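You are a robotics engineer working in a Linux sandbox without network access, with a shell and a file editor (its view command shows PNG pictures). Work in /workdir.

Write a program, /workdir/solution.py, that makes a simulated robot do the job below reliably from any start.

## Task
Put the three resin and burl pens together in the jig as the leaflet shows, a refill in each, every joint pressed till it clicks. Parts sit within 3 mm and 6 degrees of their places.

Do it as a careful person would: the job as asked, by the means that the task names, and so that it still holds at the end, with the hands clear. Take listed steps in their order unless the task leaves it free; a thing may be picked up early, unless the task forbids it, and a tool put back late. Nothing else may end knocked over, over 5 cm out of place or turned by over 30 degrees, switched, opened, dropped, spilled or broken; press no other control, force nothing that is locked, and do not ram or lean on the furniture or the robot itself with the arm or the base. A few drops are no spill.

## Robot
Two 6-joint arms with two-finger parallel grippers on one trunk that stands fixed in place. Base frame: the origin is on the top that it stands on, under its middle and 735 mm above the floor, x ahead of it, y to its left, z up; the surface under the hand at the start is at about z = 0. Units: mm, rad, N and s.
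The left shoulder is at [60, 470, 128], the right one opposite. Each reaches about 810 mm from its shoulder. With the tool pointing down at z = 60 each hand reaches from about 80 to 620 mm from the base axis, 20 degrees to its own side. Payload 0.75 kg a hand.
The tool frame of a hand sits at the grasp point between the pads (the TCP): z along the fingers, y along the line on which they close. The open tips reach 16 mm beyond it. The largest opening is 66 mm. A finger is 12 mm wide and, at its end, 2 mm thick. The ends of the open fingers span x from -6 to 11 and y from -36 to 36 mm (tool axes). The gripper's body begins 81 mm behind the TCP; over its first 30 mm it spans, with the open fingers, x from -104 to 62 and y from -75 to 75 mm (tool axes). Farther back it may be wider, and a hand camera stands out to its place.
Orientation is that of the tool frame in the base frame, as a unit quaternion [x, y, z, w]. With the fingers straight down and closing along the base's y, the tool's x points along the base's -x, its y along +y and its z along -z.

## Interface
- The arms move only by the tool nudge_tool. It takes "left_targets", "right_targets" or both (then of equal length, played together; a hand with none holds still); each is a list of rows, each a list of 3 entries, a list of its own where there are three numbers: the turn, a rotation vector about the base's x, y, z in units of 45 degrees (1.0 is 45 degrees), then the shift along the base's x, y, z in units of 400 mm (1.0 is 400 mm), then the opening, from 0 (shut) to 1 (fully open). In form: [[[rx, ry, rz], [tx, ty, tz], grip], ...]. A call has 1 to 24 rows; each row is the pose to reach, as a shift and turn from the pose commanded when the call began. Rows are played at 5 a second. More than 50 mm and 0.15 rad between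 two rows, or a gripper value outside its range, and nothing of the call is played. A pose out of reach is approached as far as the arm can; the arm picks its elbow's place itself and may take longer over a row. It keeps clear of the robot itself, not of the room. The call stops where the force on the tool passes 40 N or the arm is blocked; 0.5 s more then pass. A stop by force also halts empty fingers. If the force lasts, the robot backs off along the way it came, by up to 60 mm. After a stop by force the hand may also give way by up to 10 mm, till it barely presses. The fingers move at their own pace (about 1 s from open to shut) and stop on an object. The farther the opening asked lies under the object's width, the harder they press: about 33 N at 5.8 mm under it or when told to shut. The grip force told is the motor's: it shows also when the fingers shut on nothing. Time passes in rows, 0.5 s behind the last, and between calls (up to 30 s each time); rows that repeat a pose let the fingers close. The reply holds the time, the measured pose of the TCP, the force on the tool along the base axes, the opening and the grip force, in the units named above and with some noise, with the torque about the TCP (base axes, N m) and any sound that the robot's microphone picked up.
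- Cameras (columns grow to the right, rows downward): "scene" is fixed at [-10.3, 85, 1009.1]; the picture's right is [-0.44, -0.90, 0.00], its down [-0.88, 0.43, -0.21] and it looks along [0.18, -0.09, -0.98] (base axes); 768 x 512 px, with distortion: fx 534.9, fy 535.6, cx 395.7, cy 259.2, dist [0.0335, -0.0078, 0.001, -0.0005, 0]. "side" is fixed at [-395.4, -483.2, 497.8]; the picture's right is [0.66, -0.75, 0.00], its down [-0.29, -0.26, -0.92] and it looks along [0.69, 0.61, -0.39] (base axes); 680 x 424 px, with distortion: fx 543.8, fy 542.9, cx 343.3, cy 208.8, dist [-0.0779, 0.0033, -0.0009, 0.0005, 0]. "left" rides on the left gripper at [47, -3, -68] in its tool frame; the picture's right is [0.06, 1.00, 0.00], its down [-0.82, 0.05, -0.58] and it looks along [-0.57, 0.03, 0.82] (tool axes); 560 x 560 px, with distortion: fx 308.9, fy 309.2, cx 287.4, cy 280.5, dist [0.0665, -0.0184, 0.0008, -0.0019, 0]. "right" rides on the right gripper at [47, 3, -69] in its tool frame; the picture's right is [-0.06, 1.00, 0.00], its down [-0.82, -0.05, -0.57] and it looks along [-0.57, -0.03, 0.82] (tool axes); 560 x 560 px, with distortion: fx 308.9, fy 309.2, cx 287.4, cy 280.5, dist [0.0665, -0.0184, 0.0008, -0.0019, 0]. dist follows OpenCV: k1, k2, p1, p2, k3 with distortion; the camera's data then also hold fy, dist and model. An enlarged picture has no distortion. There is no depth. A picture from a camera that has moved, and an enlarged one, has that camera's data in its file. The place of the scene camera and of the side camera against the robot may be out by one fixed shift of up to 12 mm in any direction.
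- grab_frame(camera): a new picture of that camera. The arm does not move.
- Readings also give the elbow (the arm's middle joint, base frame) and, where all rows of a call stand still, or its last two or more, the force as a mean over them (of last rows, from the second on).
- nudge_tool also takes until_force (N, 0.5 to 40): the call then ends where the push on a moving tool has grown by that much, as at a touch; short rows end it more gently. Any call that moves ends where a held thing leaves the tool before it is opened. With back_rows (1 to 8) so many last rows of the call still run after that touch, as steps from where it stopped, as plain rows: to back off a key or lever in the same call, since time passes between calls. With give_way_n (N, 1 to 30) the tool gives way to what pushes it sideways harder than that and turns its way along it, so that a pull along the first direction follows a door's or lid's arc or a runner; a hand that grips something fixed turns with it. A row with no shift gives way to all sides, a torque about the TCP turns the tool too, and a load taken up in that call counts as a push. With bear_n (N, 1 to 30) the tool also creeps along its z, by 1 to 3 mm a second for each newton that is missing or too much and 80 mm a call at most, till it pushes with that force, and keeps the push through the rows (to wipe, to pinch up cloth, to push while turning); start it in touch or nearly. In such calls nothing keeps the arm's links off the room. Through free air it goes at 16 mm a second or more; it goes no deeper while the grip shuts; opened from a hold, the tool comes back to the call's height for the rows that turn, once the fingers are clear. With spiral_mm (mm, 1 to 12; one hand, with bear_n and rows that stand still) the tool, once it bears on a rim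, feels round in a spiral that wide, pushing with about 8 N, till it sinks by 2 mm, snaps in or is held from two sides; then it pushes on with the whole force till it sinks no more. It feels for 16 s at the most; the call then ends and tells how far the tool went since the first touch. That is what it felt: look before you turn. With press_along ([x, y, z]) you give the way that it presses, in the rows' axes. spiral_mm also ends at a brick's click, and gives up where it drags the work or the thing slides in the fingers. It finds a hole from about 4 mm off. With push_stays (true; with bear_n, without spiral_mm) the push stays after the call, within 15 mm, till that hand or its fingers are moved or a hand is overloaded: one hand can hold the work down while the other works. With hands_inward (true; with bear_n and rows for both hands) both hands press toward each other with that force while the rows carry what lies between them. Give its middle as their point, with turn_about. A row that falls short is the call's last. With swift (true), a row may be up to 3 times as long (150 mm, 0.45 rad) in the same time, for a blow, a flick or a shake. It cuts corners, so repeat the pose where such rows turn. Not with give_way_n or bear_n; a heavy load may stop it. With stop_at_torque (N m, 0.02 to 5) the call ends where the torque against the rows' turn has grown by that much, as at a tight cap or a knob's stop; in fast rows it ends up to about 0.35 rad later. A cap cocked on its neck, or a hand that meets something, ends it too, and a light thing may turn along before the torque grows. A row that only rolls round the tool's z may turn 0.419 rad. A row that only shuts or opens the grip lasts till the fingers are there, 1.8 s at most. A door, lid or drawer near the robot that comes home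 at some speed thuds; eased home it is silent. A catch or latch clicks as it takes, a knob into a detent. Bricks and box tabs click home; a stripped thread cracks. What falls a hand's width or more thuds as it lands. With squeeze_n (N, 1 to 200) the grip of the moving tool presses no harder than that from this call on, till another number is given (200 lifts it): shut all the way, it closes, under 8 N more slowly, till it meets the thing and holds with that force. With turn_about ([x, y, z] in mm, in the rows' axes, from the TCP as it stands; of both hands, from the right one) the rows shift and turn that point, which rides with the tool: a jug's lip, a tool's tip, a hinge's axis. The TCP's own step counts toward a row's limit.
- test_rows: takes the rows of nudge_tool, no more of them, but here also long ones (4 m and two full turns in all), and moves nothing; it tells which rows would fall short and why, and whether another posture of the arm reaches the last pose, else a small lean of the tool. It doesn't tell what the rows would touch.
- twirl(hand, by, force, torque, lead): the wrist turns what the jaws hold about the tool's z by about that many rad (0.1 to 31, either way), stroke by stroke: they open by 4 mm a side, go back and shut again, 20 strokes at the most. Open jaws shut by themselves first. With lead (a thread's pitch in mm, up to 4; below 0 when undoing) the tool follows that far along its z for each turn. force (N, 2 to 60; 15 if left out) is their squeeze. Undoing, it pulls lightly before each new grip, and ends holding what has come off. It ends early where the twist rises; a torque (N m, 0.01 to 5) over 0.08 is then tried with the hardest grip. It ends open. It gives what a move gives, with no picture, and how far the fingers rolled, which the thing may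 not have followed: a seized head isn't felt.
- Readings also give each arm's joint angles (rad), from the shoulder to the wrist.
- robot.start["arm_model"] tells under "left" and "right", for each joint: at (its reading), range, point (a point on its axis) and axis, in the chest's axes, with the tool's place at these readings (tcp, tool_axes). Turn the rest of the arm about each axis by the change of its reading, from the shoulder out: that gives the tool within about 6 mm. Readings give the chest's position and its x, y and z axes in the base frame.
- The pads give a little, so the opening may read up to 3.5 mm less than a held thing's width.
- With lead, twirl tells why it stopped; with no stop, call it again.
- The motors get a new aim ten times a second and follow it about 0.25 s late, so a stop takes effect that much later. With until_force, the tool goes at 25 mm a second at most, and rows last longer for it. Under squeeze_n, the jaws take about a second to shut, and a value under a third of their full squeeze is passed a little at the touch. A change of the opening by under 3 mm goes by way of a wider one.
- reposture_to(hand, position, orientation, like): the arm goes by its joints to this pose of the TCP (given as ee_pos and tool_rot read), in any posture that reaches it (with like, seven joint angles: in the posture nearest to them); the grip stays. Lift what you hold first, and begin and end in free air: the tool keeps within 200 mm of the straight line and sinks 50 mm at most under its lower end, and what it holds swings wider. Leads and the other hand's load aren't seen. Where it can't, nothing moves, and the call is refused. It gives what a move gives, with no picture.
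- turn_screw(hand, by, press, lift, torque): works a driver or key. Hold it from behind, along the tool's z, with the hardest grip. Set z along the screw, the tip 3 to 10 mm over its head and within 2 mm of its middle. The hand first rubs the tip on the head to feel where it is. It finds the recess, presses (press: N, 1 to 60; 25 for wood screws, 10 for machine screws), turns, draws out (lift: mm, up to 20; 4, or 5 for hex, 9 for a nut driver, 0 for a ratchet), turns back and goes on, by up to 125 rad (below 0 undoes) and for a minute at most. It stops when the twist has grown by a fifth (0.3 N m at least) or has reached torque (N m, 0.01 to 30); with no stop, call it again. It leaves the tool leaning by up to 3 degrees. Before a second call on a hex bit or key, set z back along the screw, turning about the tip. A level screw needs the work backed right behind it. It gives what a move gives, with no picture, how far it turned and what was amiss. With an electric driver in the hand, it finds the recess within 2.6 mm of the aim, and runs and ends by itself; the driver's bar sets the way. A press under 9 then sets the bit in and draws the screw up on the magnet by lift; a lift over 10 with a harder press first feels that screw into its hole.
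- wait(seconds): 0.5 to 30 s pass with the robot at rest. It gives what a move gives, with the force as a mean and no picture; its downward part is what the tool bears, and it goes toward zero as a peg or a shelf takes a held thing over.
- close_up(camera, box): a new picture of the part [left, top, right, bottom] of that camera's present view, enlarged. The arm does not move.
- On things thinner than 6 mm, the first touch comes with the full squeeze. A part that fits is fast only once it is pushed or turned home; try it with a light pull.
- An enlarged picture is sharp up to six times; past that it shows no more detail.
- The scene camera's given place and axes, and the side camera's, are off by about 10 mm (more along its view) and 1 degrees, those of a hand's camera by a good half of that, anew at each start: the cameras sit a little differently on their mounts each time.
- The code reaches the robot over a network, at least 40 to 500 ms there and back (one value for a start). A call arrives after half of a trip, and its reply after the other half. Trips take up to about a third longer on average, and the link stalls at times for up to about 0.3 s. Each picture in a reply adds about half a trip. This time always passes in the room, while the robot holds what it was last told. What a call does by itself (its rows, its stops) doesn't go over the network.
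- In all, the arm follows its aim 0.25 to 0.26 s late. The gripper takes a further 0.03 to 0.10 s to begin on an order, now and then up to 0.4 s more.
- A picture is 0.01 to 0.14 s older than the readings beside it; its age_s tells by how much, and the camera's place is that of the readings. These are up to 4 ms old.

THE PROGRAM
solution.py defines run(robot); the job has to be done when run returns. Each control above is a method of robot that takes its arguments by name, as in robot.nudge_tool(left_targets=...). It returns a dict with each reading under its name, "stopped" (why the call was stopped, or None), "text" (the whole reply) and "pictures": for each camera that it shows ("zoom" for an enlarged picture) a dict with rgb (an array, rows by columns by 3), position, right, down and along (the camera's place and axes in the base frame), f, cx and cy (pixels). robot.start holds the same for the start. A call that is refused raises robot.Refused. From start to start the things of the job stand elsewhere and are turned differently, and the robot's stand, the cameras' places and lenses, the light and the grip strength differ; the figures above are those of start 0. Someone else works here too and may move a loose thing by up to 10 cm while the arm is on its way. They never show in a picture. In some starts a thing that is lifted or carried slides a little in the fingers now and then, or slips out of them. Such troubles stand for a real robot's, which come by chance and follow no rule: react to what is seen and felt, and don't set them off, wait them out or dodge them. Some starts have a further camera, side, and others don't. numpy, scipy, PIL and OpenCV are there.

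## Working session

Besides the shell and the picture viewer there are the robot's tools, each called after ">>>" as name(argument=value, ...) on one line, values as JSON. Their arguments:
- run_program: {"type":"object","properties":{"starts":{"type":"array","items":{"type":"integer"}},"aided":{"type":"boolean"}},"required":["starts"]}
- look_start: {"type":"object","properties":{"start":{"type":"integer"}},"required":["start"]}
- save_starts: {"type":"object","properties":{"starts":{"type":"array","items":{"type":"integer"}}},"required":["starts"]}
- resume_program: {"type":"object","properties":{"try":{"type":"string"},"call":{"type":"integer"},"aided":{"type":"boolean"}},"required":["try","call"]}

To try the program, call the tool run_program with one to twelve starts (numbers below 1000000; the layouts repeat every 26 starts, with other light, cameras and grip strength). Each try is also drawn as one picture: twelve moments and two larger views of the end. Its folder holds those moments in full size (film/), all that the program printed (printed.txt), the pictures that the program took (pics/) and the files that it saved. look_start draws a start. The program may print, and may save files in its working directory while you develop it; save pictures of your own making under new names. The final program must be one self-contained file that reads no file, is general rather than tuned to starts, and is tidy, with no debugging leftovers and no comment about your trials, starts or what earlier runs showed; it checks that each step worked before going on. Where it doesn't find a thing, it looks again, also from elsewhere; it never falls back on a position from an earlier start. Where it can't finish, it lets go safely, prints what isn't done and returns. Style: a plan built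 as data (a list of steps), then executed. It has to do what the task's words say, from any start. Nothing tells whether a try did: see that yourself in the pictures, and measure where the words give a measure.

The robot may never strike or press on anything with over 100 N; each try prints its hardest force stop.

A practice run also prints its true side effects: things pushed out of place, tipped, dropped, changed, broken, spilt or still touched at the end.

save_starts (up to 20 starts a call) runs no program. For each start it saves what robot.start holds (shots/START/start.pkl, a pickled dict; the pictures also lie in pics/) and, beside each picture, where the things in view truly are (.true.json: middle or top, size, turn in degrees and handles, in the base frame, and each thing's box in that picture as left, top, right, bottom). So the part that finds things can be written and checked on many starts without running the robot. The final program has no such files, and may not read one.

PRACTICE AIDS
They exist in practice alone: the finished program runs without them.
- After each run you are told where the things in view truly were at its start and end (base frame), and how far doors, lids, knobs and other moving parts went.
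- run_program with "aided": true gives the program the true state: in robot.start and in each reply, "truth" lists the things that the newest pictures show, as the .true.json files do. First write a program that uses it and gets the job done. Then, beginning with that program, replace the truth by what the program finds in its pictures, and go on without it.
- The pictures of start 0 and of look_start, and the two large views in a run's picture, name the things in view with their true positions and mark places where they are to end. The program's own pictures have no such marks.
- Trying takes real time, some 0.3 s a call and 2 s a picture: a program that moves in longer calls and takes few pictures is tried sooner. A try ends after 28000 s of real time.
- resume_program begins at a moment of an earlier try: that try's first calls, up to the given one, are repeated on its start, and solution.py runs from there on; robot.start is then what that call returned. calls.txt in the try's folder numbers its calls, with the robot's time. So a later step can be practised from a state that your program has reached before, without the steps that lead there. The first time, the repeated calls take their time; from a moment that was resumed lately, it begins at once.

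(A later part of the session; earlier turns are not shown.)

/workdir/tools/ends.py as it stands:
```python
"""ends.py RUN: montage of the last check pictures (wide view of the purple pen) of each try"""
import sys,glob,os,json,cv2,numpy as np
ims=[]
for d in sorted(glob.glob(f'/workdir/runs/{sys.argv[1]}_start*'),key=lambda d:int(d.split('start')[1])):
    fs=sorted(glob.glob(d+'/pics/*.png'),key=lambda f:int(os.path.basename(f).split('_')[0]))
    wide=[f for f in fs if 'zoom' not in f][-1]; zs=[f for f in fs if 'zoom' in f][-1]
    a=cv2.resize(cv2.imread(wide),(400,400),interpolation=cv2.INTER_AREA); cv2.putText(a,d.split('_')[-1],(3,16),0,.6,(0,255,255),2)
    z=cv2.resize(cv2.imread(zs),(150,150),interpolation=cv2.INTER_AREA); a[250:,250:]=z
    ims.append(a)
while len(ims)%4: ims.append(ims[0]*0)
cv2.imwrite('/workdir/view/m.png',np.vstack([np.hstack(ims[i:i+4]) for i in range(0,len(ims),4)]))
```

View /workdir/view/b.png

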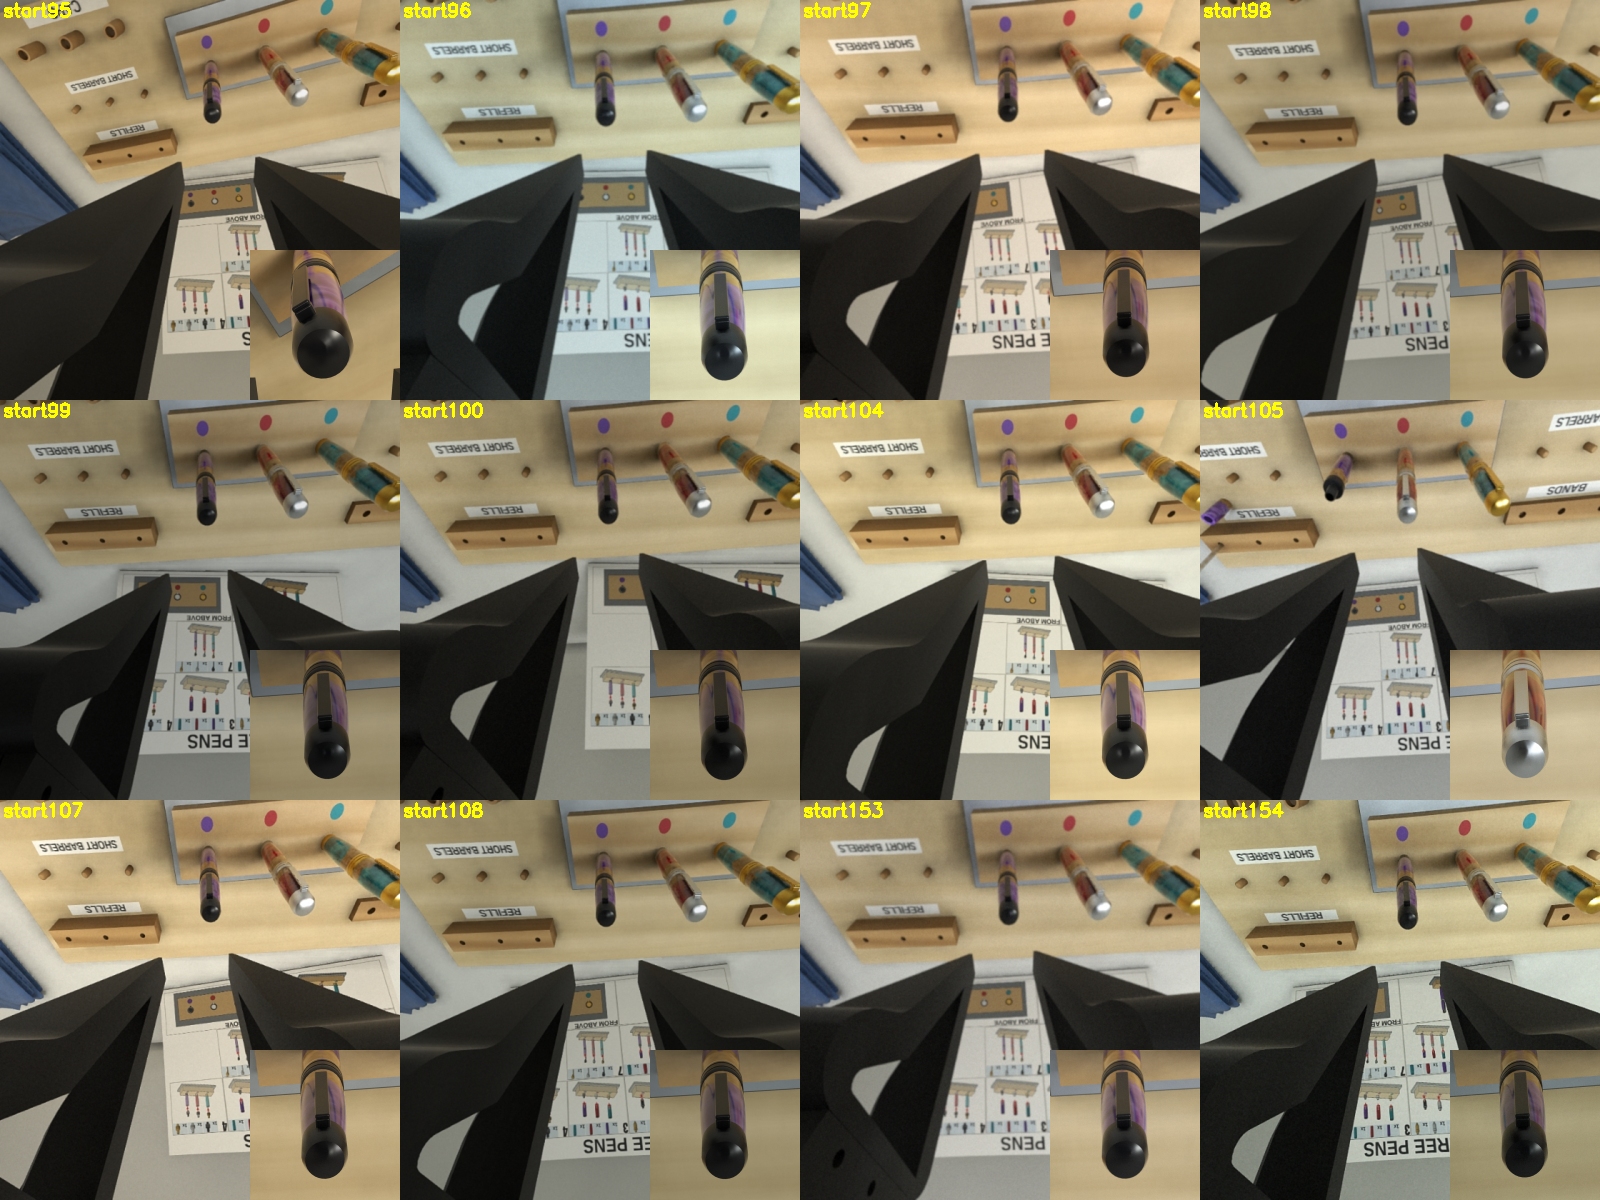

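>>> run_program(starts=[105,109,111,112,113,114,116,119,122,124,155,157])

```text
start 105: the program ran to its end; ended at 1461 s after 838 calls; force stops 0; side effects: none; picture: runs/062_start105/film.png
truly, at the start (base frame, mm): gold nib middle [217.0, -15.0, 41.0], turned -90.0 degrees; ink refill middle [363.0, -336.0, 71.0], turned -90.0 degrees; silver nib middle [217.0, 37.0, 41.0], turned -90.0 degrees; ink refill middle [364.0, -388.0, 71.0], turned -90.0 degrees; black nib middle [217.0, 89.0, 41.0], turned -90.0 degrees; ink refill middle [364.0, -439.0, 71.0], turned -90.0 degrees; long teal barrel middle [361.0, -237.0, 47.0], turned -101.0 degrees; gold band middle [363.0, 89.0, 38.0], turned -90.0 degrees; short teal barrel middle [185.0, -415.0, 39.0], turned -96.0 degrees; gold clip cap middle [215.0, -387.0, 46.0], turned -90.0 degrees; long red barrel middle [427.0, 114.0, 47.0], turned 81.0 degrees; silver band middle [363.0, -15.0, 38.0], turned -90.0 degrees; short red barrel middle [400.0, -71.0, 39.0], turned 71.0 degrees; silver clip cap middle [215.0, -439.0, 46.0], turned -90.0 degrees; long purple barrel middle [379.0, 162.0, 29.0], turned -177.0 degrees; black band middle [363.0, 37.0, 38.0], turned -90.0 degrees
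truly, at the end (base frame, mm): gold nib middle [271.0, -113.0, 49.0], turned -109.0 degrees; ink refill middle [271.0, -113.0, 111.0], turned -60.0 degrees; silver nib middle [271.0, -175.0, 49.0], turned -117.0 degrees; ink refill middle [270.0, -175.0, 111.0], turned -57.0 degrees; black nib middle [271.0, -237.0, 49.0], turned -116.0 degrees; ink refill middle [270.0, -237.0, 111.0], turned -57.0 degrees; long teal barrel middle [271.0, -113.0, 91.0], turned -91.0 degrees; gold band middle [271.0, -113.0, 129.0], turned -96.0 degrees; short teal barrel middle [271.0, -114.0, 152.0], turned -51.0 degrees; gold clip cap middle [269.0, -114.0, 164.0], turned -89.0 degrees; long red barrel middle [271.0, -175.0, 91.0], turned 50.0 degrees; silver band middle [271.0, -175.0, 129.0], turned -109.0 degrees; short red barrel middle [271.0, -175.0, 152.0], turned 74.0 degrees; silver clip cap middle [269.0, -175.0, 164.0], turned -89.0 degrees; long purple barrel middle [271.0, -237.0, 91.0], turned -153.0 degrees; black band middle [271.0, -237.0, 129.0], turned -110.0 degrees
All three pens are done.

start 109: the program ran to its end; ended at 1754 s after 985 calls; force stops 0; side effects: none; picture: runs/062_start109/film.png
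truly, at the start (base frame, mm): gold nib middle [217.0, 185.0, 41.0], turned -90.0 degrees; ink refill middle [363.0, -136.0, 71.0], turned -90.0 degrees; silver nib middle [217.0, 237.0, 41.0], turned -90.0 degrees; ink refill middle [364.0, -188.0, 71.0], turned -90.0 degrees; black nib middle [217.0, 289.0, 41.0], turned -90.0 degrees; ink refill middle [364.0, -239.0, 71.0], turned -90.0 degrees; long teal barrel middle [459.0, 297.0, 7.0], turned -89.0 degrees; gold band middle [363.0, 289.0, 38.0], turned -90.0 degrees; short teal barrel middle [408.0, -177.0, 39.0], turned 75.0 degrees; gold clip cap middle [215.0, -187.0, 46.0], turned -90.0 degrees; long red barrel middle [371.0, 58.0, 47.0], turned 34.0 degrees; silver band middle [363.0, 185.0, 38.0], turned -90.0 degrees; short red barrel middle [157.0, -262.0, 7.0], turned 84.0 degrees; silver clip cap middle [215.0, -239.0, 46.0], turned -90.0 degrees; long purple barrel middle [186.0, -84.0, 47.0], turned -171.0 degrees; black band middle [363.0, 237.0, 38.0], turned -90.0 degrees
truly, at the end (base frame, mm): gold nib middle [271.0, 88.0, 49.0], turned -92.0 degrees; ink refill middle [271.0, 87.0, 111.0], turned -84.0 degrees; silver nib middle [271.0, 25.0, 49.0], turned -89.0 degrees; ink refill middle [271.0, 25.0, 111.0], turned -87.0 degrees; black nib middle [271.0, -37.0, 49.0], turned -116.0 degrees; ink refill middle [270.0, -37.0, 111.0], turned 142.0 degrees; long teal barrel middle [271.0, 88.0, 91.0], turned 174.0 degrees; gold band middle [271.0, 88.0, 129.0], turned -124.0 degrees; short teal barrel middle [270.0, 88.0, 152.0], turned 142.0 degrees; gold clip cap middle [268.0, 88.0, 165.0], turned -88.0 degrees; long red barrel middle [271.0, 25.0, 91.0], turned 19.0 degrees;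 silver band middle [271.0, 25.0, 129.0], turned -104.0 degrees; short red barrel middle [270.0, 25.0, 152.0], turned -22.0 degrees; silver clip cap middle [269.0, 25.0, 164.0], turned -88.0 degrees; long purple barrel middle [271.0, -37.0, 91.0], turned 174.0 degrees; black band middle [270.0, -37.0, 129.0], turned -137.0 degrees
All three pens are done.

start 111: the program ran to its end; ended at 1711 s after 1034 calls; force stops 0; side effects: none; picture: runs/062_start111/film.png
truly, at the start (base frame, mm): gold nib middle [217.0, 185.0, 41.0], turned -90.0 degrees; ink refill middle [363.0, -136.0, 71.0], turned -90.0 degrees; silver nib middle [217.0, 237.0, 41.0], turned -90.0 degrees; ink refill middle [364.0, -188.0, 71.0], turned -90.0 degrees; black nib middle [217.0, 289.0, 41.0], turned -90.0 degrees; ink refill middle [364.0, -239.0, 71.0], turned -90.0 degrees; long teal barrel middle [395.0, 264.0, 47.0], turned -105.0 degrees; gold band middle [363.0, 289.0, 38.0], turned -90.0 degrees; short teal barrel middle [406.0, -52.0, 39.0], turned 4.0 degrees; gold clip cap middle [215.0, -187.0, 46.0], turned -90.0 degrees; long red barrel middle [184.0, 375.0, 7.0], turned 15.0 degrees; silver band middle [363.0, 185.0, 38.0], turned -90.0 degrees; short red barrel middle [250.0, -249.0, 39.0], turned -79.0 degrees; silver clip cap middle [215.0, -239.0, 46.0], turned -90.0 degrees; long purple barrel middle [161.0, 173.0, 29.0], turned -28.0 degrees; black band middle [363.0, 237.0, 38.0], turned -90.0 degrees
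truly, at the end (base frame, mm): gold nib middle [271.0, 87.0, 49.0], turned -88.0 degrees; ink refill middle [271.0, 87.0, 111.0], turned -33.0 degrees; silver nib middle [271.0, 25.0, 49.0], turned -90.0 degrees; ink refill middle [271.0, 25.0, 111.0], turned -53.0 degrees; black nib middle [271.0, -38.0, 49.0], turned -114.0 degrees; ink refill middle [271.0, -38.0, 111.0], turned -54.0 degrees; long teal barrel middle [271.0, 87.0, 91.0], turned -133.0 degrees; gold band middle [271.0, 87.0, 129.0], turned -127.0 degrees; short teal barrel middle [271.0, 87.0, 152.0], turned 6.0 degrees; gold clip cap middle [269.0, 87.0, 165.0], turned -90.0 degrees; long red barrel middle [271.0, 25.0, 91.0], turned -52.0 degrees; silver band middle [271.0, 25.0, 129.0], turned -105.0 degrees; short red barrel middle [271.0, 25.0, 152.0], turned -6.0 degrees; silver clip cap middle [269.0, 25.0, 165.0], turned -90.0 degrees; long purple barrel middle [271.0, -38.0, 91.0], turned -20.0 degrees; black band middle [271.0, -38.0, 129.0], turned -138.0 degrees
All three pens are done.

start 112: the program ran to its end; ended at 1287 s after 813 calls; force stops 0; side effects: none; picture: runs/062_start112/film.png
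truly, at the start (base frame, mm): gold nib middle [217.0, -15.0, 41.0], turned -90.0 degrees; ink refill middle [363.0, -336.0, 71.0], turned -90.0 degrees; silver nib middle [217.0, 37.0, 41.0], turned -90.0 degrees; ink refill middle [364.0, -388.0, 71.0], turned -90.0 degrees; black nib middle [217.0, 89.0, 41.0], turned -90.0 degrees; ink refill middle [364.0, -439.0, 71.0], turned -90.0 degrees; long teal barrel middle [155.0, -27.0, 29.0], turned 146.0 degrees; gold band middle [363.0, 89.0, 38.0], turned -90.0 degrees; short teal barrel middle [249.0, -523.0, 21.0], turned -113.0 degrees; gold clip cap middle [215.0, -387.0, 46.0], turned -90.0 degrees; long red barrel middle [248.0, 10.0, 47.0], turned -47.0 degrees; silver band middle [363.0, -15.0, 38.0], turned -90.0 degrees; short red barrel middle [403.0, -367.0, 39.0], turned -71.0 degrees; silver clip cap middle [215.0, -439.0, 46.0], turned -90.0 degrees; long purple barrel middle [119.0, -140.0, 29.0], turned 39.0 degrees; black band middle [363.0, 37.0, 38.0], turned -90.0 degrees
truly, at the end (base frame, mm): gold nib middle [271.0, -113.0, 49.0], turned -103.0 degrees; ink refill middle [271.0, -114.0, 111.0], turned -57.0 degrees; silver nib middle [271.0, -175.0, 49.0], turned -127.0 degrees; ink refill middle [271.0, -175.0, 111.0], turned -57.0 degrees; black nib middle [271.0, -237.0, 49.0], turned -113.0 degrees; ink refill middle [271.0, -237.0, 111.0], turned -36.0 degrees; long teal barrel middle [271.0, -113.0, 91.0], turned 128.0 degrees; gold band middle [271.0, -113.0, 129.0], turned -96.0 degrees; short teal barrel middle [271.0, -114.0, 152.0], turned -6.0 degrees; gold clip cap middle [269.0, -114.0, 164.0], turned -89.0 degrees; long red barrel middle [271.0, -175.0, 91.0],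 turned -64.0 degrees; silver band middle [271.0, -176.0, 129.0], turned -108.0 degrees; short red barrel middle [271.0, -176.0, 152.0], turned -35.0 degrees; silver clip cap middle [269.0, -176.0, 164.0], turned -90.0 degrees; long purple barrel middle [271.0, -237.0, 91.0], turned 17.0 degrees; black band middle [271.0, -237.0, 129.0], turned -105.0 degrees
All three pens are done.

start 113: the program ran to its end; ended at 1393 s after 808 calls; force stops 0; side effects: none; picture: runs/062_start113/film.png
truly, at the start (base frame, mm): gold nib middle [217.0, -15.0, 41.0], turned -90.0 degrees; ink refill middle [362.0, -336.0, 71.0], turned -90.0 degrees; silver nib middle [217.0, 37.0, 41.0], turned -90.0 degrees; ink refill middle [364.0, -388.0, 71.0], turned -90.0 degrees; black nib middle [217.0, 89.0, 41.0], turned -90.0 degrees; ink refill middle [364.0, -439.0, 71.0], turned -90.0 degrees; long teal barrel middle [132.0, -169.0, 29.0], turned 154.0 degrees; gold band middle [363.0, 89.0, 38.0], turned -90.0 degrees; short teal barrel middle [120.0, -137.0, 21.0], turned 91.0 degrees; gold clip cap middle [215.0, -387.0, 46.0], turned -90.0 degrees; long red barrel middle [402.0, -128.0, 47.0], turned 177.0 degrees; silver band middle [363.0, -15.0, 38.0], turned -90.0 degrees; short red barrel middle [153.0, -87.0, 21.0], turned 14.0 degrees; silver clip cap middle [215.0, -439.0, 46.0], turned -90.0 degrees; long purple barrel middle [278.0, 101.0, 47.0], turned 150.0 degrees; black band middle [363.0, 37.0, 38.0], turned -90.0 degrees
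truly, at the end (base frame, mm): gold nib middle [271.0, -113.0, 49.0], turned -109.0 degrees; ink refill middle [271.0, -113.0, 111.0], turned -65.0 degrees; silver nib middle [271.0, -175.0, 49.0], turned -117.0 degrees; ink refill middle [271.0, -176.0, 111.0], turned -55.0 degrees; black nib middle [271.0, -237.0, 49.0], turned -120.0 degrees; ink refill middle [270.0, -237.0, 111.0], turned -58.0 degrees; long teal barrel middle [271.0, -113.0, 91.0], turned 128.0 degrees; gold band middle [271.0, -113.0, 129.0], turned -101.0 degrees; short teal barrel middle [271.0, -113.0, 152.0], turned 85.0 degrees; gold clip cap middle [269.0, -113.0, 165.0], turned -90.0 degrees; long red barrel middle [271.0, -175.0, 91.0], turned -179.0 degrees; silver band middle [271.0, -175.0, 129.0], turned -110.0 degrees; short red barrel middle [271.0, -176.0, 152.0], turned -17.0 degrees; silver clip cap middle [269.0, -176.0, 164.0], turned -90.0 degrees; long purple barrel middle [271.0, -237.0, 91.0], turned 114.0 degrees; black band middle [271.0, -237.0, 129.0], turned -109.0 degrees
All three pens are done.

start 114: the program ran to its end; ended at 1239 s after 754 calls; force stops 0; side effects: none; picture: runs/062_start114/film.png
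truly, at the start (base frame, mm): gold nib middle [217.0, 35.0, 41.0], turned -90.0 degrees; ink refill middle [363.0, -286.0, 71.0], turned -90.0 degrees; silver nib middle [217.0, 87.0, 41.0], turned -90.0 degrees; ink refill middle [364.0, -338.0, 71.0], turned -90.0 degrees; black nib middle [217.0, 139.0, 41.0], turned -90.0 degrees; ink refill middle [364.0, -389.0, 71.0], turned -90.0 degrees; long teal barrel middle [151.0, 179.0, 7.0], turned -91.0 degrees; gold band middle [363.0, 139.0, 38.0], turned -90.0 degrees; short teal barrel middle [163.0, -246.0, 21.0], turned -6.0 degrees; gold clip cap middle [215.0, -337.0, 46.0], turned -90.0 degrees; long red barrel middle [398.0, 204.0, 29.0], turned 147.0 degrees; silver band middle [363.0, 35.0, 38.0], turned -90.0 degrees; short red barrel middle [462.0, -390.0, 21.0], turned 63.0 degrees; silver clip cap middle [215.0, -389.0, 46.0], turned -90.0 degrees; long purple barrel middle [194.0, -127.0, 47.0], turned -169.0 degrees; black band middle [363.0, 87.0, 38.0], turned -90.0 degrees
truly, at the end (base frame, mm): gold nib middle [271.0, -63.0, 49.0], turned -105.0 degrees; ink refill middle [271.0, -63.0, 111.0], turned -68.0 degrees; silver nib middle [271.0, -125.0, 49.0], turned -105.0 degrees; ink refill middle [271.0, -125.0, 111.0], turned -57.0 degrees; black nib middle [271.0, -187.0, 49.0], turned -92.0 degrees; ink refill middle [272.0, -187.0, 111.0], turned -50.0 degrees; long teal barrel middle [271.0, -63.0, 91.0], turned -16.0 degrees; gold band middle [271.0, -63.0, 129.0], turned -115.0 degrees; short teal barrel middle [271.0, -63.0, 152.0], turned 53.0 degrees; gold clip cap middle [269.0, -63.0, 164.0], turned -90.0 degrees; long red barrel middle [271.0, -125.0, 91.0], turned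 88.0 degrees; silver band middle [271.0, -125.0, 129.0], turned -96.0 degrees; short red barrel middle [271.0, -125.0, 152.0], turned 109.0 degrees; silver clip cap middle [269.0, -125.0, 164.0], turned -90.0 degrees; long purple barrel middle [271.0, -187.0, 91.0], turned 162.0 degrees; black band middle [271.0, -187.0, 129.0], turned -108.0 degrees
All three pens are done.

start 116: the program ran to its end; ended at 1561 s after 824 calls; force stops 0; side effects: none; picture: runs/062_start116/film.png
truly, at the start (base frame, mm): gold nib middle [217.0, 185.0, 41.0], turned -90.0 degrees; ink refill middle [363.0, -136.0, 71.0], turned -90.0 degrees; silver nib middle [217.0, 237.0, 41.0], turned -90.0 degrees; ink refill middle [364.0, -188.0, 71.0], turned -90.0 degrees; black nib middle [217.0, 289.0, 41.0], turned -90.0 degrees; ink refill middle [364.0, -239.0, 71.0], turned -90.0 degrees; long teal barrel middle [136.0, 29.0, 29.0], turned 85.0 degrees; gold band middle [363.0, 289.0, 38.0], turned -90.0 degrees; short teal barrel middle [403.0, -223.0, 39.0], turned -66.0 degrees; gold clip cap middle [215.0, -187.0, 46.0], turned -90.0 degrees; long red barrel middle [151.0, 240.0, 7.0], turned -93.0 degrees; silver band middle [363.0, 185.0, 38.0], turned -90.0 degrees; short red barrel middle [130.0, -174.0, 21.0], turned 33.0 degrees; silver clip cap middle [215.0, -239.0, 46.0], turned -90.0 degrees; long purple barrel middle [311.0, 374.0, 29.0], turned -160.0 degrees; black band middle [363.0, 237.0, 38.0], turned -90.0 degrees
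truly, at the end (base frame, mm): gold nib middle [271.0, 87.0, 49.0], turned -93.0 degrees; silver nib middle [271.0, 25.0, 49.0], turned -91.0 degrees; black nib middle [271.0, -37.0, 49.0], turned -119.0 degrees; ink refill middle [271.0, -37.0, 111.0], turned -76.0 degrees; long teal barrel middle [271.0, 86.0, 91.0], turned 97.0 degrees; gold band middle [271.0, 86.0, 129.0], turned -124.0 degrees; short teal barrel middle [271.0, 86.0, 152.0], turned 6.0 degrees; gold clip cap middle [269.0, 86.0, 164.0], turned -87.0 degrees; long red barrel middle [271.0, 25.0, 91.0], turned -7.0 degrees; silver band middle [271.0, 25.0, 129.0], turned -105.0 degrees; short red barrel middle [270.0, 25.0, 152.0], turned 60.0 degrees; silver clip cap middle [269.0, 25.0, 164.0], turned -87.0 degrees; long purple barrel middle [271.0, -37.0, 91.0], turned 118.0 degrees; black band middle [271.0, -37.0, 129.0], turned -138.0 degrees; short purple barrel middle [271.0, -37.0, 152.0], turned -177.0 degrees; black clip cap middle [269.0, -37.0, 164.0], turned -90.0 degrees
All three pens are done.

start 119: the program ran to its end; ended at 1300 s after 807 calls; force stops 0; side effects: none; picture: runs/062_start119/film.png
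truly, at the start (base frame, mm): gold nib middle [217.0, 185.0, 41.0], turned -90.0 degrees; ink refill middle [362.0, -136.0, 71.0], turned -90.0 degrees; silver nib middle [217.0, 237.0, 41.0], turned -90.0 degrees; ink refill middle [364.0, -188.0, 71.0], turned -90.0 degrees; black nib middle [217.0, 289.0, 41.0], turned -90.0 degrees; ink refill middle [364.0, -239.0, 71.0], turned -90.0 degrees; long teal barrel middle [165.0, 55.0, 29.0], turned 163.0 degrees; gold band middle [363.0, 289.0, 38.0], turned -90.0 degrees; short teal barrel middle [427.0, 30.0, 39.0], turned -57.0 degrees; gold clip cap middle [215.0, -187.0, 46.0], turned -90.0 degrees; long red barrel middle [429.0, 86.0, 47.0], turned -152.0 degrees; silver band middle [363.0, 185.0, 38.0], turned -90.0 degrees; short red barrel middle [121.0, -165.0, 21.0], turned -138.0 degrees; silver clip cap middle [215.0, -239.0, 46.0], turned -90.0 degrees; long purple barrel middle [185.0, 17.0, 47.0], turned -53.0 degrees; black band middle [363.0, 237.0, 38.0], turned -90.0 degrees
truly, at the end (base frame, mm): gold nib middle [271.0, 87.0, 49.0], turned -80.0 degrees; ink refill middle [270.0, 86.0, 111.0], turned -115.0 degrees; silver nib middle [271.0, 25.0, 49.0], turned -85.0 degrees; ink refill middle [271.0, 24.0, 111.0], turned -62.0 degrees; black nib middle [271.0, -37.0, 49.0], turned -102.0 degrees; ink refill middle [270.0, -37.0, 111.0], turned -76.0 degrees; long teal barrel middle [270.0, 87.0, 91.0], turned -161.0 degrees; gold band middle [270.0, 87.0, 129.0], turned -124.0 degrees; short teal barrel middle [270.0, 86.0, 152.0], turned -72.0 degrees; gold clip cap middle [268.0, 86.0, 164.0], turned -88.0 degrees; long red barrel middle [271.0, 25.0, 91.0], turned -164.0 degrees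; silver band middle [270.0, 25.0, 129.0], turned -99.0 degrees; short red barrel middle [270.0, 25.0, 152.0], turned -137.0 degrees; silver clip cap middle [268.0, 25.0, 164.0], turned -87.0 degrees; long purple barrel middle [271.0, -37.0, 91.0], turned -66.0 degrees; black band middle [271.0, -37.0, 129.0], turned -137.0 degrees
All three pens are done.

start 122: the program ran to its end; ended at 1311 s after 786 calls; force stops 0; side effects: none; picture: runs/062_start122/film.png
truly, at the start (base frame, mm): gold nib middle [217.0, -65.0, 41.0], turned -90.0 degrees; ink refill middle [363.0, -386.0, 71.0], turned -90.0 degrees; silver nib middle [217.0, -13.0, 41.0], turned -90.0 degrees; ink refill middle [364.0, -437.0, 71.0], turned -90.0 degrees; black nib middle [217.0, 39.0, 41.0], turned -90.0 degrees; ink refill middle [364.0, -489.0, 71.0], turned -90.0 degrees; long teal barrel middle [148.0, -130.0, 7.0], turned -90.0 degrees; gold band middle [363.0, 39.0, 38.0], turned -90.0 degrees; short teal barrel middle [355.0, -199.0, 39.0], turned 76.0 degrees; gold clip cap middle [215.0, -437.0, 46.0], turned -90.0 degrees; long red barrel middle [401.0, -148.0, 47.0], turned 87.0 degrees; silver band middle [363.0, -65.0, 38.0], turned -90.0 degrees; short red barrel middle [377.0, -251.0, 39.0], turned 109.0 degrees; silver clip cap middle [215.0, -489.0, 46.0], turned -90.0 degrees; long purple barrel middle [360.0, -356.0, 47.0], turned -88.0 degrees; black band middle [363.0, -13.0, 38.0], turned -90.0 degrees
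truly, at the end (base frame, mm): gold nib middle [271.0, -163.0, 49.0], turned -92.0 degrees; ink refill middle [271.0, -163.0, 111.0], turned -42.0 degrees; silver nib middle [271.0, -225.0, 49.0], turned -116.0 degrees; ink refill middle [271.0, -225.0, 111.0], turned -30.0 degrees; black nib middle [271.0, -288.0, 49.0], turned -125.0 degrees; ink refill middle [271.0, -288.0, 111.0], turned -51.0 degrees; long teal barrel middle [271.0, -163.0, 91.0], turned 95.0 degrees; gold band middle [271.0, -163.0, 129.0], turned -95.0 degrees; short teal barrel middle [271.0, -163.0, 152.0], turned 105.0 degrees; gold clip cap middle [269.0, -163.0, 164.0], turned -90.0 degrees; long red barrel middle [271.0, -225.0, 91.0], turned 89.0 degrees; silver band middle [271.0, -225.0, 129.0], turned -87.0 degrees; short red barrel middle [271.0, -225.0, 152.0], turned 126.0 degrees; silver clip cap middle [269.0, -225.0, 164.0], turned -90.0 degrees; long purple barrel middle [271.0, -288.0, 91.0], turned -166.0 degrees; black band middle [271.0, -288.0, 129.0], turned -118.0 degrees
All three pens are done.

start 124: the program ran to its end; ended at 1382 s after 758 calls; force stops 0; side effects: none; picture: runs/062_start124/film.png
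truly, at the start (base frame, mm): gold nib middle [217.0, -115.0, 41.0], turned -90.0 degrees; ink refill middle [363.0, -436.0, 71.0], turned -90.0 degrees; silver nib middle [217.0, -63.0, 41.0], turned -90.0 degrees; ink refill middle [364.0, -488.0, 71.0], turned -90.0 degrees; black nib middle [217.0, -11.0, 41.0], turned -90.0 degrees; ink refill middle [365.0, -539.0, 71.0], turned -90.0 degrees; long teal barrel middle [161.0, -160.0, 29.0], turned 64.0 degrees; gold band middle [363.0, -11.0, 38.0], turned -90.0 degrees; short teal barrel middle [190.0, -259.0, 39.0], turned -179.0 degrees; gold clip cap middle [215.0, -487.0, 46.0], turned -90.0 degrees; long red barrel middle [229.0, 29.0, 47.0], turned -131.0 degrees; silver band middle [363.0, -115.0, 38.0], turned -90.0 degrees; short red barrel middle [416.0, -152.0, 39.0], turned 177.0 degrees; silver clip cap middle [215.0, -539.0, 46.0], turned -90.0 degrees; long purple barrel middle [170.0, -77.0, 29.0], turned 66.0 degrees; black band middle [363.0, -63.0, 38.0], turned -90.0 degrees
truly, at the end (base frame, mm): gold nib middle [271.0, -213.0, 49.0], turned -101.0 degrees; ink refill middle [271.0, -214.0, 111.0], turned -35.0 degrees; silver nib middle [271.0, -275.0, 49.0], turned -124.0 degrees; ink refill middle [271.0, -276.0, 111.0], turned -55.0 degrees; black nib middle [271.0, -337.0, 49.0], turned -137.0 degrees; ink refill middle [270.0, -338.0, 111.0], turned -45.0 degrees; long teal barrel middle [271.0, -213.0, 91.0], turned 37.0 degrees; gold band middle [270.0, -214.0, 129.0], turned -104.0 degrees; short teal barrel middle [270.0, -214.0, 152.0], turned 69.0 degrees; gold clip cap middle [269.0, -214.0, 164.0], turned -90.0 degrees; long red barrel middle [271.0, -276.0, 91.0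], turned -165.0 degrees; silver band middle [271.0, -276.0, 129.0], turned -95.0 degrees; short red barrel middle [271.0, -276.0, 152.0], turned 153.0 degrees; silver clip cap middle [269.0, -276.0, 164.0], turned -90.0 degrees; long purple barrel middle [271.0, -337.0, 91.0], turned 18.0 degrees; black band middle [271.0, -338.0, 129.0], turned -126.0 degrees
All three pens are done.

start 155: the program ran to its end; ended at 1640 s after 986 calls; force stops 0; side effects: none; picture: runs/062_start155/film.png
truly, at the start (base frame, mm): gold nib middle [217.0, 185.0, 41.0], turned -90.0 degrees; ink refill middle [363.0, -136.0, 71.0], turned -90.0 degrees; silver nib middle [217.0, 237.0, 41.0], turned -90.0 degrees; ink refill middle [364.0, -188.0, 71.0], turned -90.0 degrees; black nib middle [217.0, 289.0, 41.0], turned -90.0 degrees; ink refill middle [364.0, -239.0, 71.0], turned -90.0 degrees; long teal barrel middle [170.0, 162.0, 29.0], turned 85.0 degrees; gold band middle [363.0, 289.0, 38.0], turned -90.0 degrees; short teal barrel middle [158.0, -246.0, 21.0], turned -14.0 degrees; gold clip cap middle [215.0, -187.0, 46.0], turned -90.0 degrees; long red barrel middle [147.0, 85.0, 7.0], turned 90.0 degrees; silver band middle [363.0, 185.0, 38.0], turned -90.0 degrees; short red barrel middle [453.0, -276.0, 7.0], turned 95.0 degrees; silver clip cap middle [215.0, -239.0, 46.0], turned -90.0 degrees; long purple barrel middle [318.0, 155.0, 47.0], turned 26.0 degrees; black band middle [363.0, 237.0, 38.0], turned -90.0 degrees
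truly, at the end (base frame, mm): gold nib middle [271.0, 86.0, 49.0], turned -93.0 degrees; ink refill middle [271.0, 86.0, 111.0], turned -34.0 degrees; silver nib middle [271.0, 25.0, 49.0], turned -91.0 degrees; ink refill middle [271.0, 25.0, 111.0], turned -64.0 degrees; black nib middle [271.0, -37.0, 49.0], turned -117.0 degrees; ink refill middle [271.0, -36.0, 111.0], turned -48.0 degrees; long teal barrel middle [271.0, 86.0, 91.0], turned 93.0 degrees; gold band middle [271.0, 86.0, 129.0], turned -125.0 degrees; short teal barrel middle [271.0, 86.0, 152.0], turned 27.0 degrees; gold clip cap middle [269.0, 86.0, 164.0], turned -89.0 degrees; long red barrel middle [271.0, 25.0, 91.0], turned -52.0 degrees; silver band middle [271.0, 25.0, 129.0], turned -105.0 degrees; short red barrel middle [271.0, 25.0, 152.0], turned 113.0 degrees; silver clip cap middle [269.0, 25.0, 165.0], turned -88.0 degrees; long purple barrel middle [271.0, -37.0, 91.0], turned -2.0 degrees; black band middle [271.0, -36.0, 129.0], turned -137.0 degrees
All three pens are done.

start 157: the program ran to its end; ended at 1271 s after 784 calls; force stops 0; side effects: none; picture: runs/062_start157/film.png
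truly, at the start (base frame, mm): gold nib middle [217.0, -15.0, 41.0], turned -90.0 degrees; ink refill middle [363.0, -336.0, 71.0], turned -90.0 degrees; silver nib middle [217.0, 37.0, 41.0], turned -90.0 degrees; ink refill middle [364.0, -388.0, 71.0], turned -90.0 degrees; black nib middle [217.0, 89.0, 41.0], turned -90.0 degrees; ink refill middle [364.0, -439.0, 71.0], turned -90.0 degrees; long teal barrel middle [361.0, -237.0, 47.0], turned -101.0 degrees; gold band middle [363.0, 89.0, 38.0], turned -90.0 degrees; short teal barrel middle [185.0, -415.0, 39.0], turned -96.0 degrees; gold clip cap middle [215.0, -387.0, 46.0], turned -90.0 degrees; long red barrel middle [427.0, 114.0, 47.0], turned 81.0 degrees; silver band middle [363.0, -15.0, 38.0], turned -90.0 degrees; short red barrel middle [400.0, -71.0, 39.0], turned 71.0 degrees; silver clip cap middle [215.0, -439.0, 46.0], turned -90.0 degrees; long purple barrel middle [379.0, 162.0, 29.0], turned -177.0 degrees; black band middle [363.0, 37.0, 38.0], turned -90.0 degrees
truly, at the end (base frame, mm): gold nib middle [271.0, -113.0, 49.0], turned -107.0 degrees; ink refill middle [271.0, -113.0, 111.0], turned -65.0 degrees; silver nib middle [271.0, -174.0, 49.0], turned -121.0 degrees; ink refill middle [271.0, -175.0, 111.0], turned -52.0 degrees; black nib middle [271.0, -237.0, 49.0], turned -119.0 degrees; ink refill middle [272.0, -237.0, 111.0], turned -54.0 degrees; long teal barrel middle [271.0, -113.0, 91.0], turned -89.0 degrees; gold band middle [271.0, -114.0, 129.0], turned -94.0 degrees; short teal barrel middle [271.0, -114.0, 152.0], turned -53.0 degrees; gold clip cap middle [269.0, -114.0, 164.0], turned -90.0 degrees; long red barrel middle [271.0, -175.0, 91.0],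 turned 45.0 degrees; silver band middle [271.0, -175.0, 129.0], turned -107.0 degrees; short red barrel middle [271.0, -175.0, 152.0], turned 74.0 degrees; silver clip cap middle [269.0, -175.0, 164.0], turned -90.0 degrees; long purple barrel middle [271.0, -237.0, 91.0], turned -156.0 degrees; black band middle [271.0, -237.0, 129.0], turned -106.0 degrees
All three pens are done.
```

```bash
cd /workdir && cmp solution.py solution_final_d.py && echo same && wc -l solution.py && python3 tools/ends.py 062 && ls -la view/m.png && ls -d */062* 062* 2>/dev/null
```

```text
same
2489 solution.py
-rw-r--r-- 1 agent agent 2530460 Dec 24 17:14 view/m.png
runs/062_start105
runs/062_start109
runs/062_start111
runs/062_start112
runs/062_start113
runs/062_start114
runs/062_start116
runs/062_start119
runs/062_start122
runs/062_start124
runs/062_start155
runs/062_start157
```

View /workdir/view/m.png

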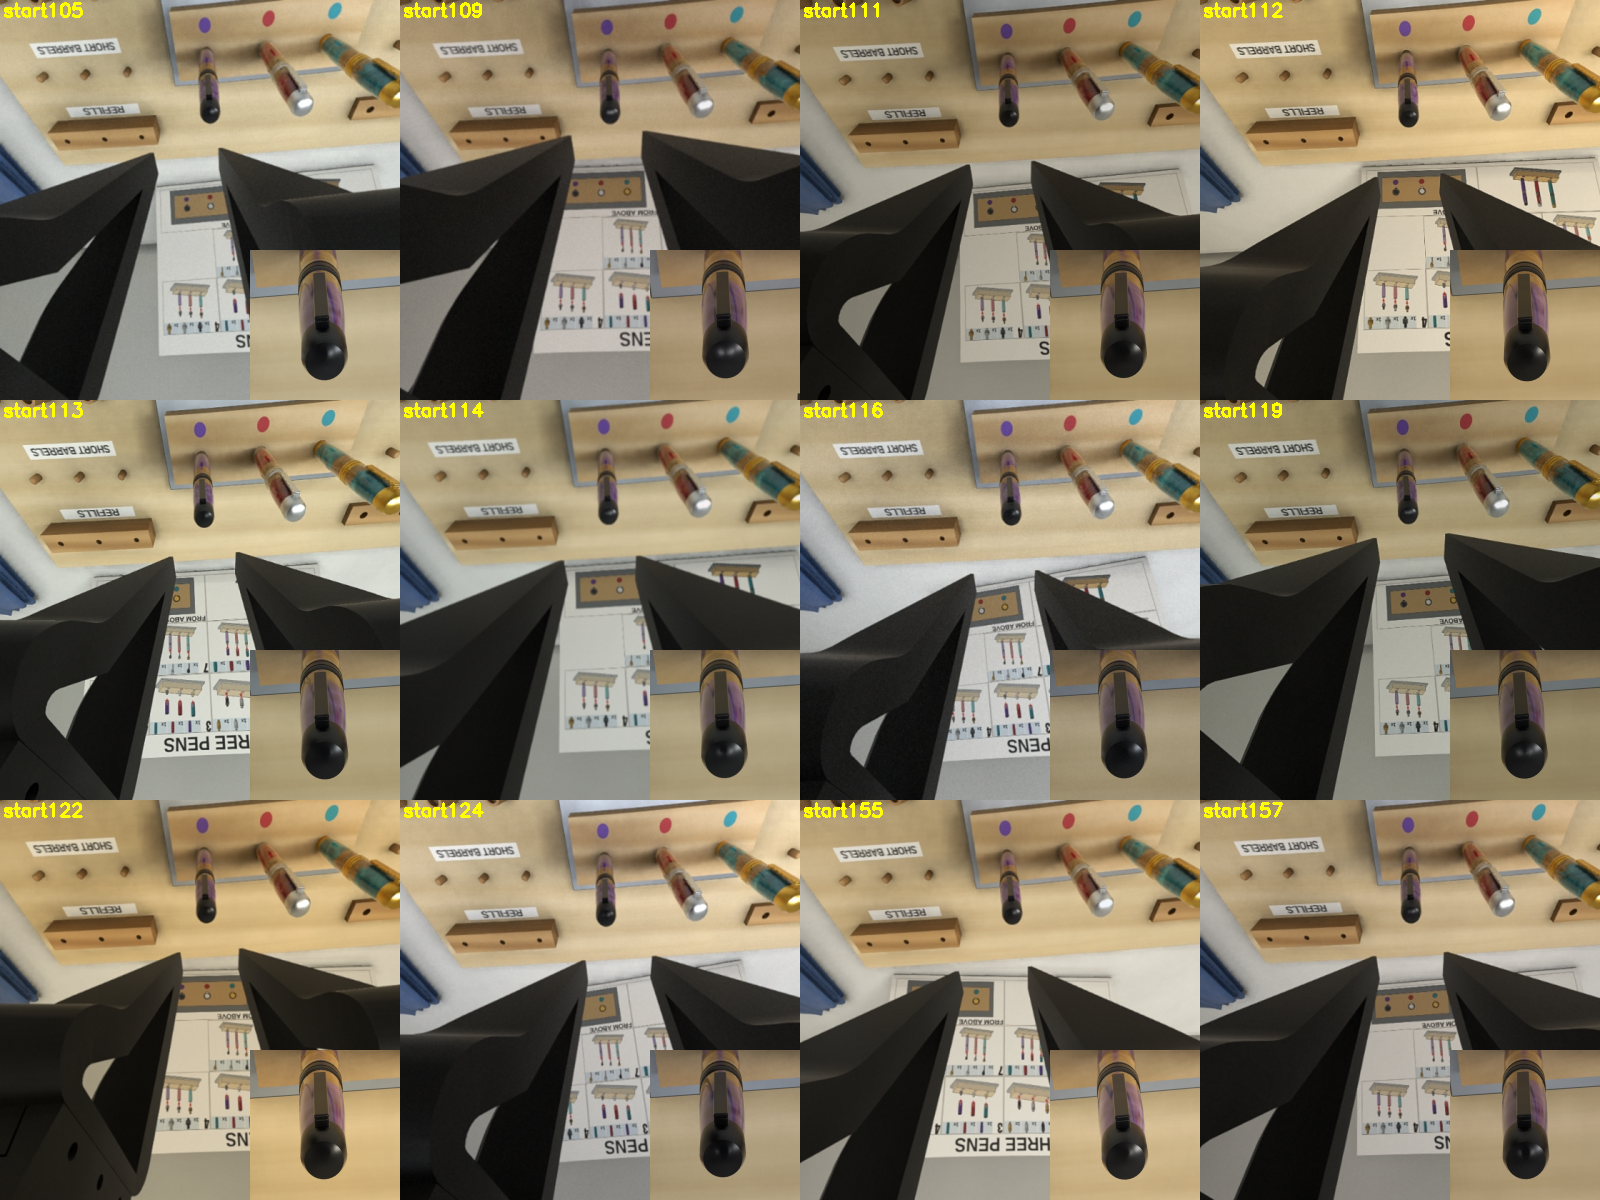

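```bash
cd /workdir && for d in runs/062_*; do echo "== $d"; cat $d/printed.txt | tail -8; wc -l < $d/calls.txt; done; ls runs/062_start116; cat /tmp/w.py; cat tools/ends.py
```

```text
== runs/062_start105
All three pens are done.
838
== runs/062_start109
All three pens are done.
985
== runs/062_start111
All three pens are done.
1034
== runs/062_start112
All three pens are done.
813
== runs/062_start113
All three pens are done.
808
== runs/062_start114
All three pens are done.
754
== runs/062_start116
All three pens are done.
824
== runs/062_start119
All three pens are done.
807
== runs/062_start122
All three pens are done.
786
== runs/062_start124
All three pens are done.
758
== runs/062_start155
All three pens are done.
986
== runs/062_start157
All three pens are done.
784
calls.txt
film
film.png
pics
printed.txt
solution.py
import sys,glob,os,cv2,numpy as np
d=sys.argv[1]; a,b=int(sys.argv[2]),int(sys.argv[3]); s=int(sys.argv[4]); n=1920//s
fs=sorted(glob.glob(f'/workdir/runs/{d}/pics/*zoom.png'),key=lambda f:int(os.path.basename(f).split('_')[0]))
fs=[f for f in fs if a<=int(os.path.basename(f).split('_')[0])<=b]
ims=[]
for f in fs:
    im=cv2.resize(cv2.imread(f),(s,s),interpolation=cv2.INTER_AREA); cv2.putText(im,os.path.basename(f).split('_')[0],(2,12),0,.42,(0,0,255),1); ims.append(im)
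while len(ims)%n: ims.append(ims[0]*0)
cv2.imwrite(sys.argv[5],np.vstack([np.hstack(ims[i:i+n]) for i in range(0,len(ims),n)])); print(len(fs))
"""ends.py RUN: montage of the last check pictures (wide view of the purple pen) of each try"""
import sys,glob,os,json,cv2,numpy as np
ims=[]
for d in sorted(glob.glob(f'/workdir/runs/{sys.argv[1]}_start*'),key=lambda d:int(d.split('start')[1])):
    fs=sorted(glob.glob(d+'/pics/*.png'),key=lambda f:int(os.path.basename(f).split('_')[0]))
    wide=[f for f in fs if 'zoom' not in f][-1]; zs=[f for f in fs if 'zoom' in f][-1]
    a=cv2.resize(cv2.imread(wide),(400,400),interpolation=cv2.INTER_AREA); cv2.putText(a,d.split('_')[-1],(3,16),0,.6,(0,255,255),2)
    z=cv2.resize(cv2.imread(zs),(150,150),interpolation=cv2.INTER_AREA); a[250:,250:]=z
    ims.append(a)
while len(ims)%4: ims.append(ims[0]*0)
cv2.imwrite('/workdir/view/m.png',np.vstack([np.hstack(ims[i:i+4]) for i in range(0,len(ims),4)]))
```

```bash
cd /workdir && for d in runs/062_*; do echo "== $d: clicks $(grep -ci click $d/calls.txt) thud $(grep -ci thud $d/calls.txt) left-tool $(grep -ciE 'leaves|left the|slip|slid' $d/calls.txt)"; done; head -20 runs/062_start111/calls.txt | cut -c1-220; python3 /tmp/w.py 062_start111 0 9999 120 view/a.png; python3 /tmp/w.py 062_start109 0 9999 120 view/b.png; python3 /tmp/w.py 062_start155 0 9999 120 view/c.png; python3 /tmp/w.py 062_start116 0 9999 120 view/d.png
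```

```text
== runs/062_start105: clicks 0 thud 0 left-tool 0
== runs/062_start109: clicks 0 thud 0 left-tool 0
== runs/062_start111: clicks 0 thud 0 left-tool 0
== runs/062_start112: clicks 0 thud 0 left-tool 0
== runs/062_start113: clicks 0 thud 0 left-tool 0
== runs/062_start114: clicks 0 thud 0 left-tool 0
== runs/062_start116: clicks 0 thud 0 left-tool 0
== runs/062_start119: clicks 0 thud 0 left-tool 0
== runs/062_start122: clicks 0 thud 0 left-tool 0
== runs/062_start124: clicks 0 thud 0 left-tool 0
== runs/062_start155: clicks 0 thud 0 left-tool 0
== runs/062_start157: clicks 0 thud 0 left-tool 0
1 5.6 s reposture_to
2 10.9 s nudge_tool
3 11.8 s reposture_to
4 15.4 s nudge_tool
5 15.6 s grab_frame
6 17.5 s close_up
7 18.4 s close_up
8 22.4 s nudge_tool
9 22.6 s grab_frame
10 23.9 s close_up
11 30.4 s nudge_tool
12 31.5 s nudge_tool
13 37.0 s nudge_tool
14 37.2 s grab_frame
15 39.7 s close_up
16 40.6 s close_up
17 41.5 s close_up
18 42.5 s close_up
19 46.5 s nudge_tool
20 46.7 s grab_frame
192
228
206
181
```

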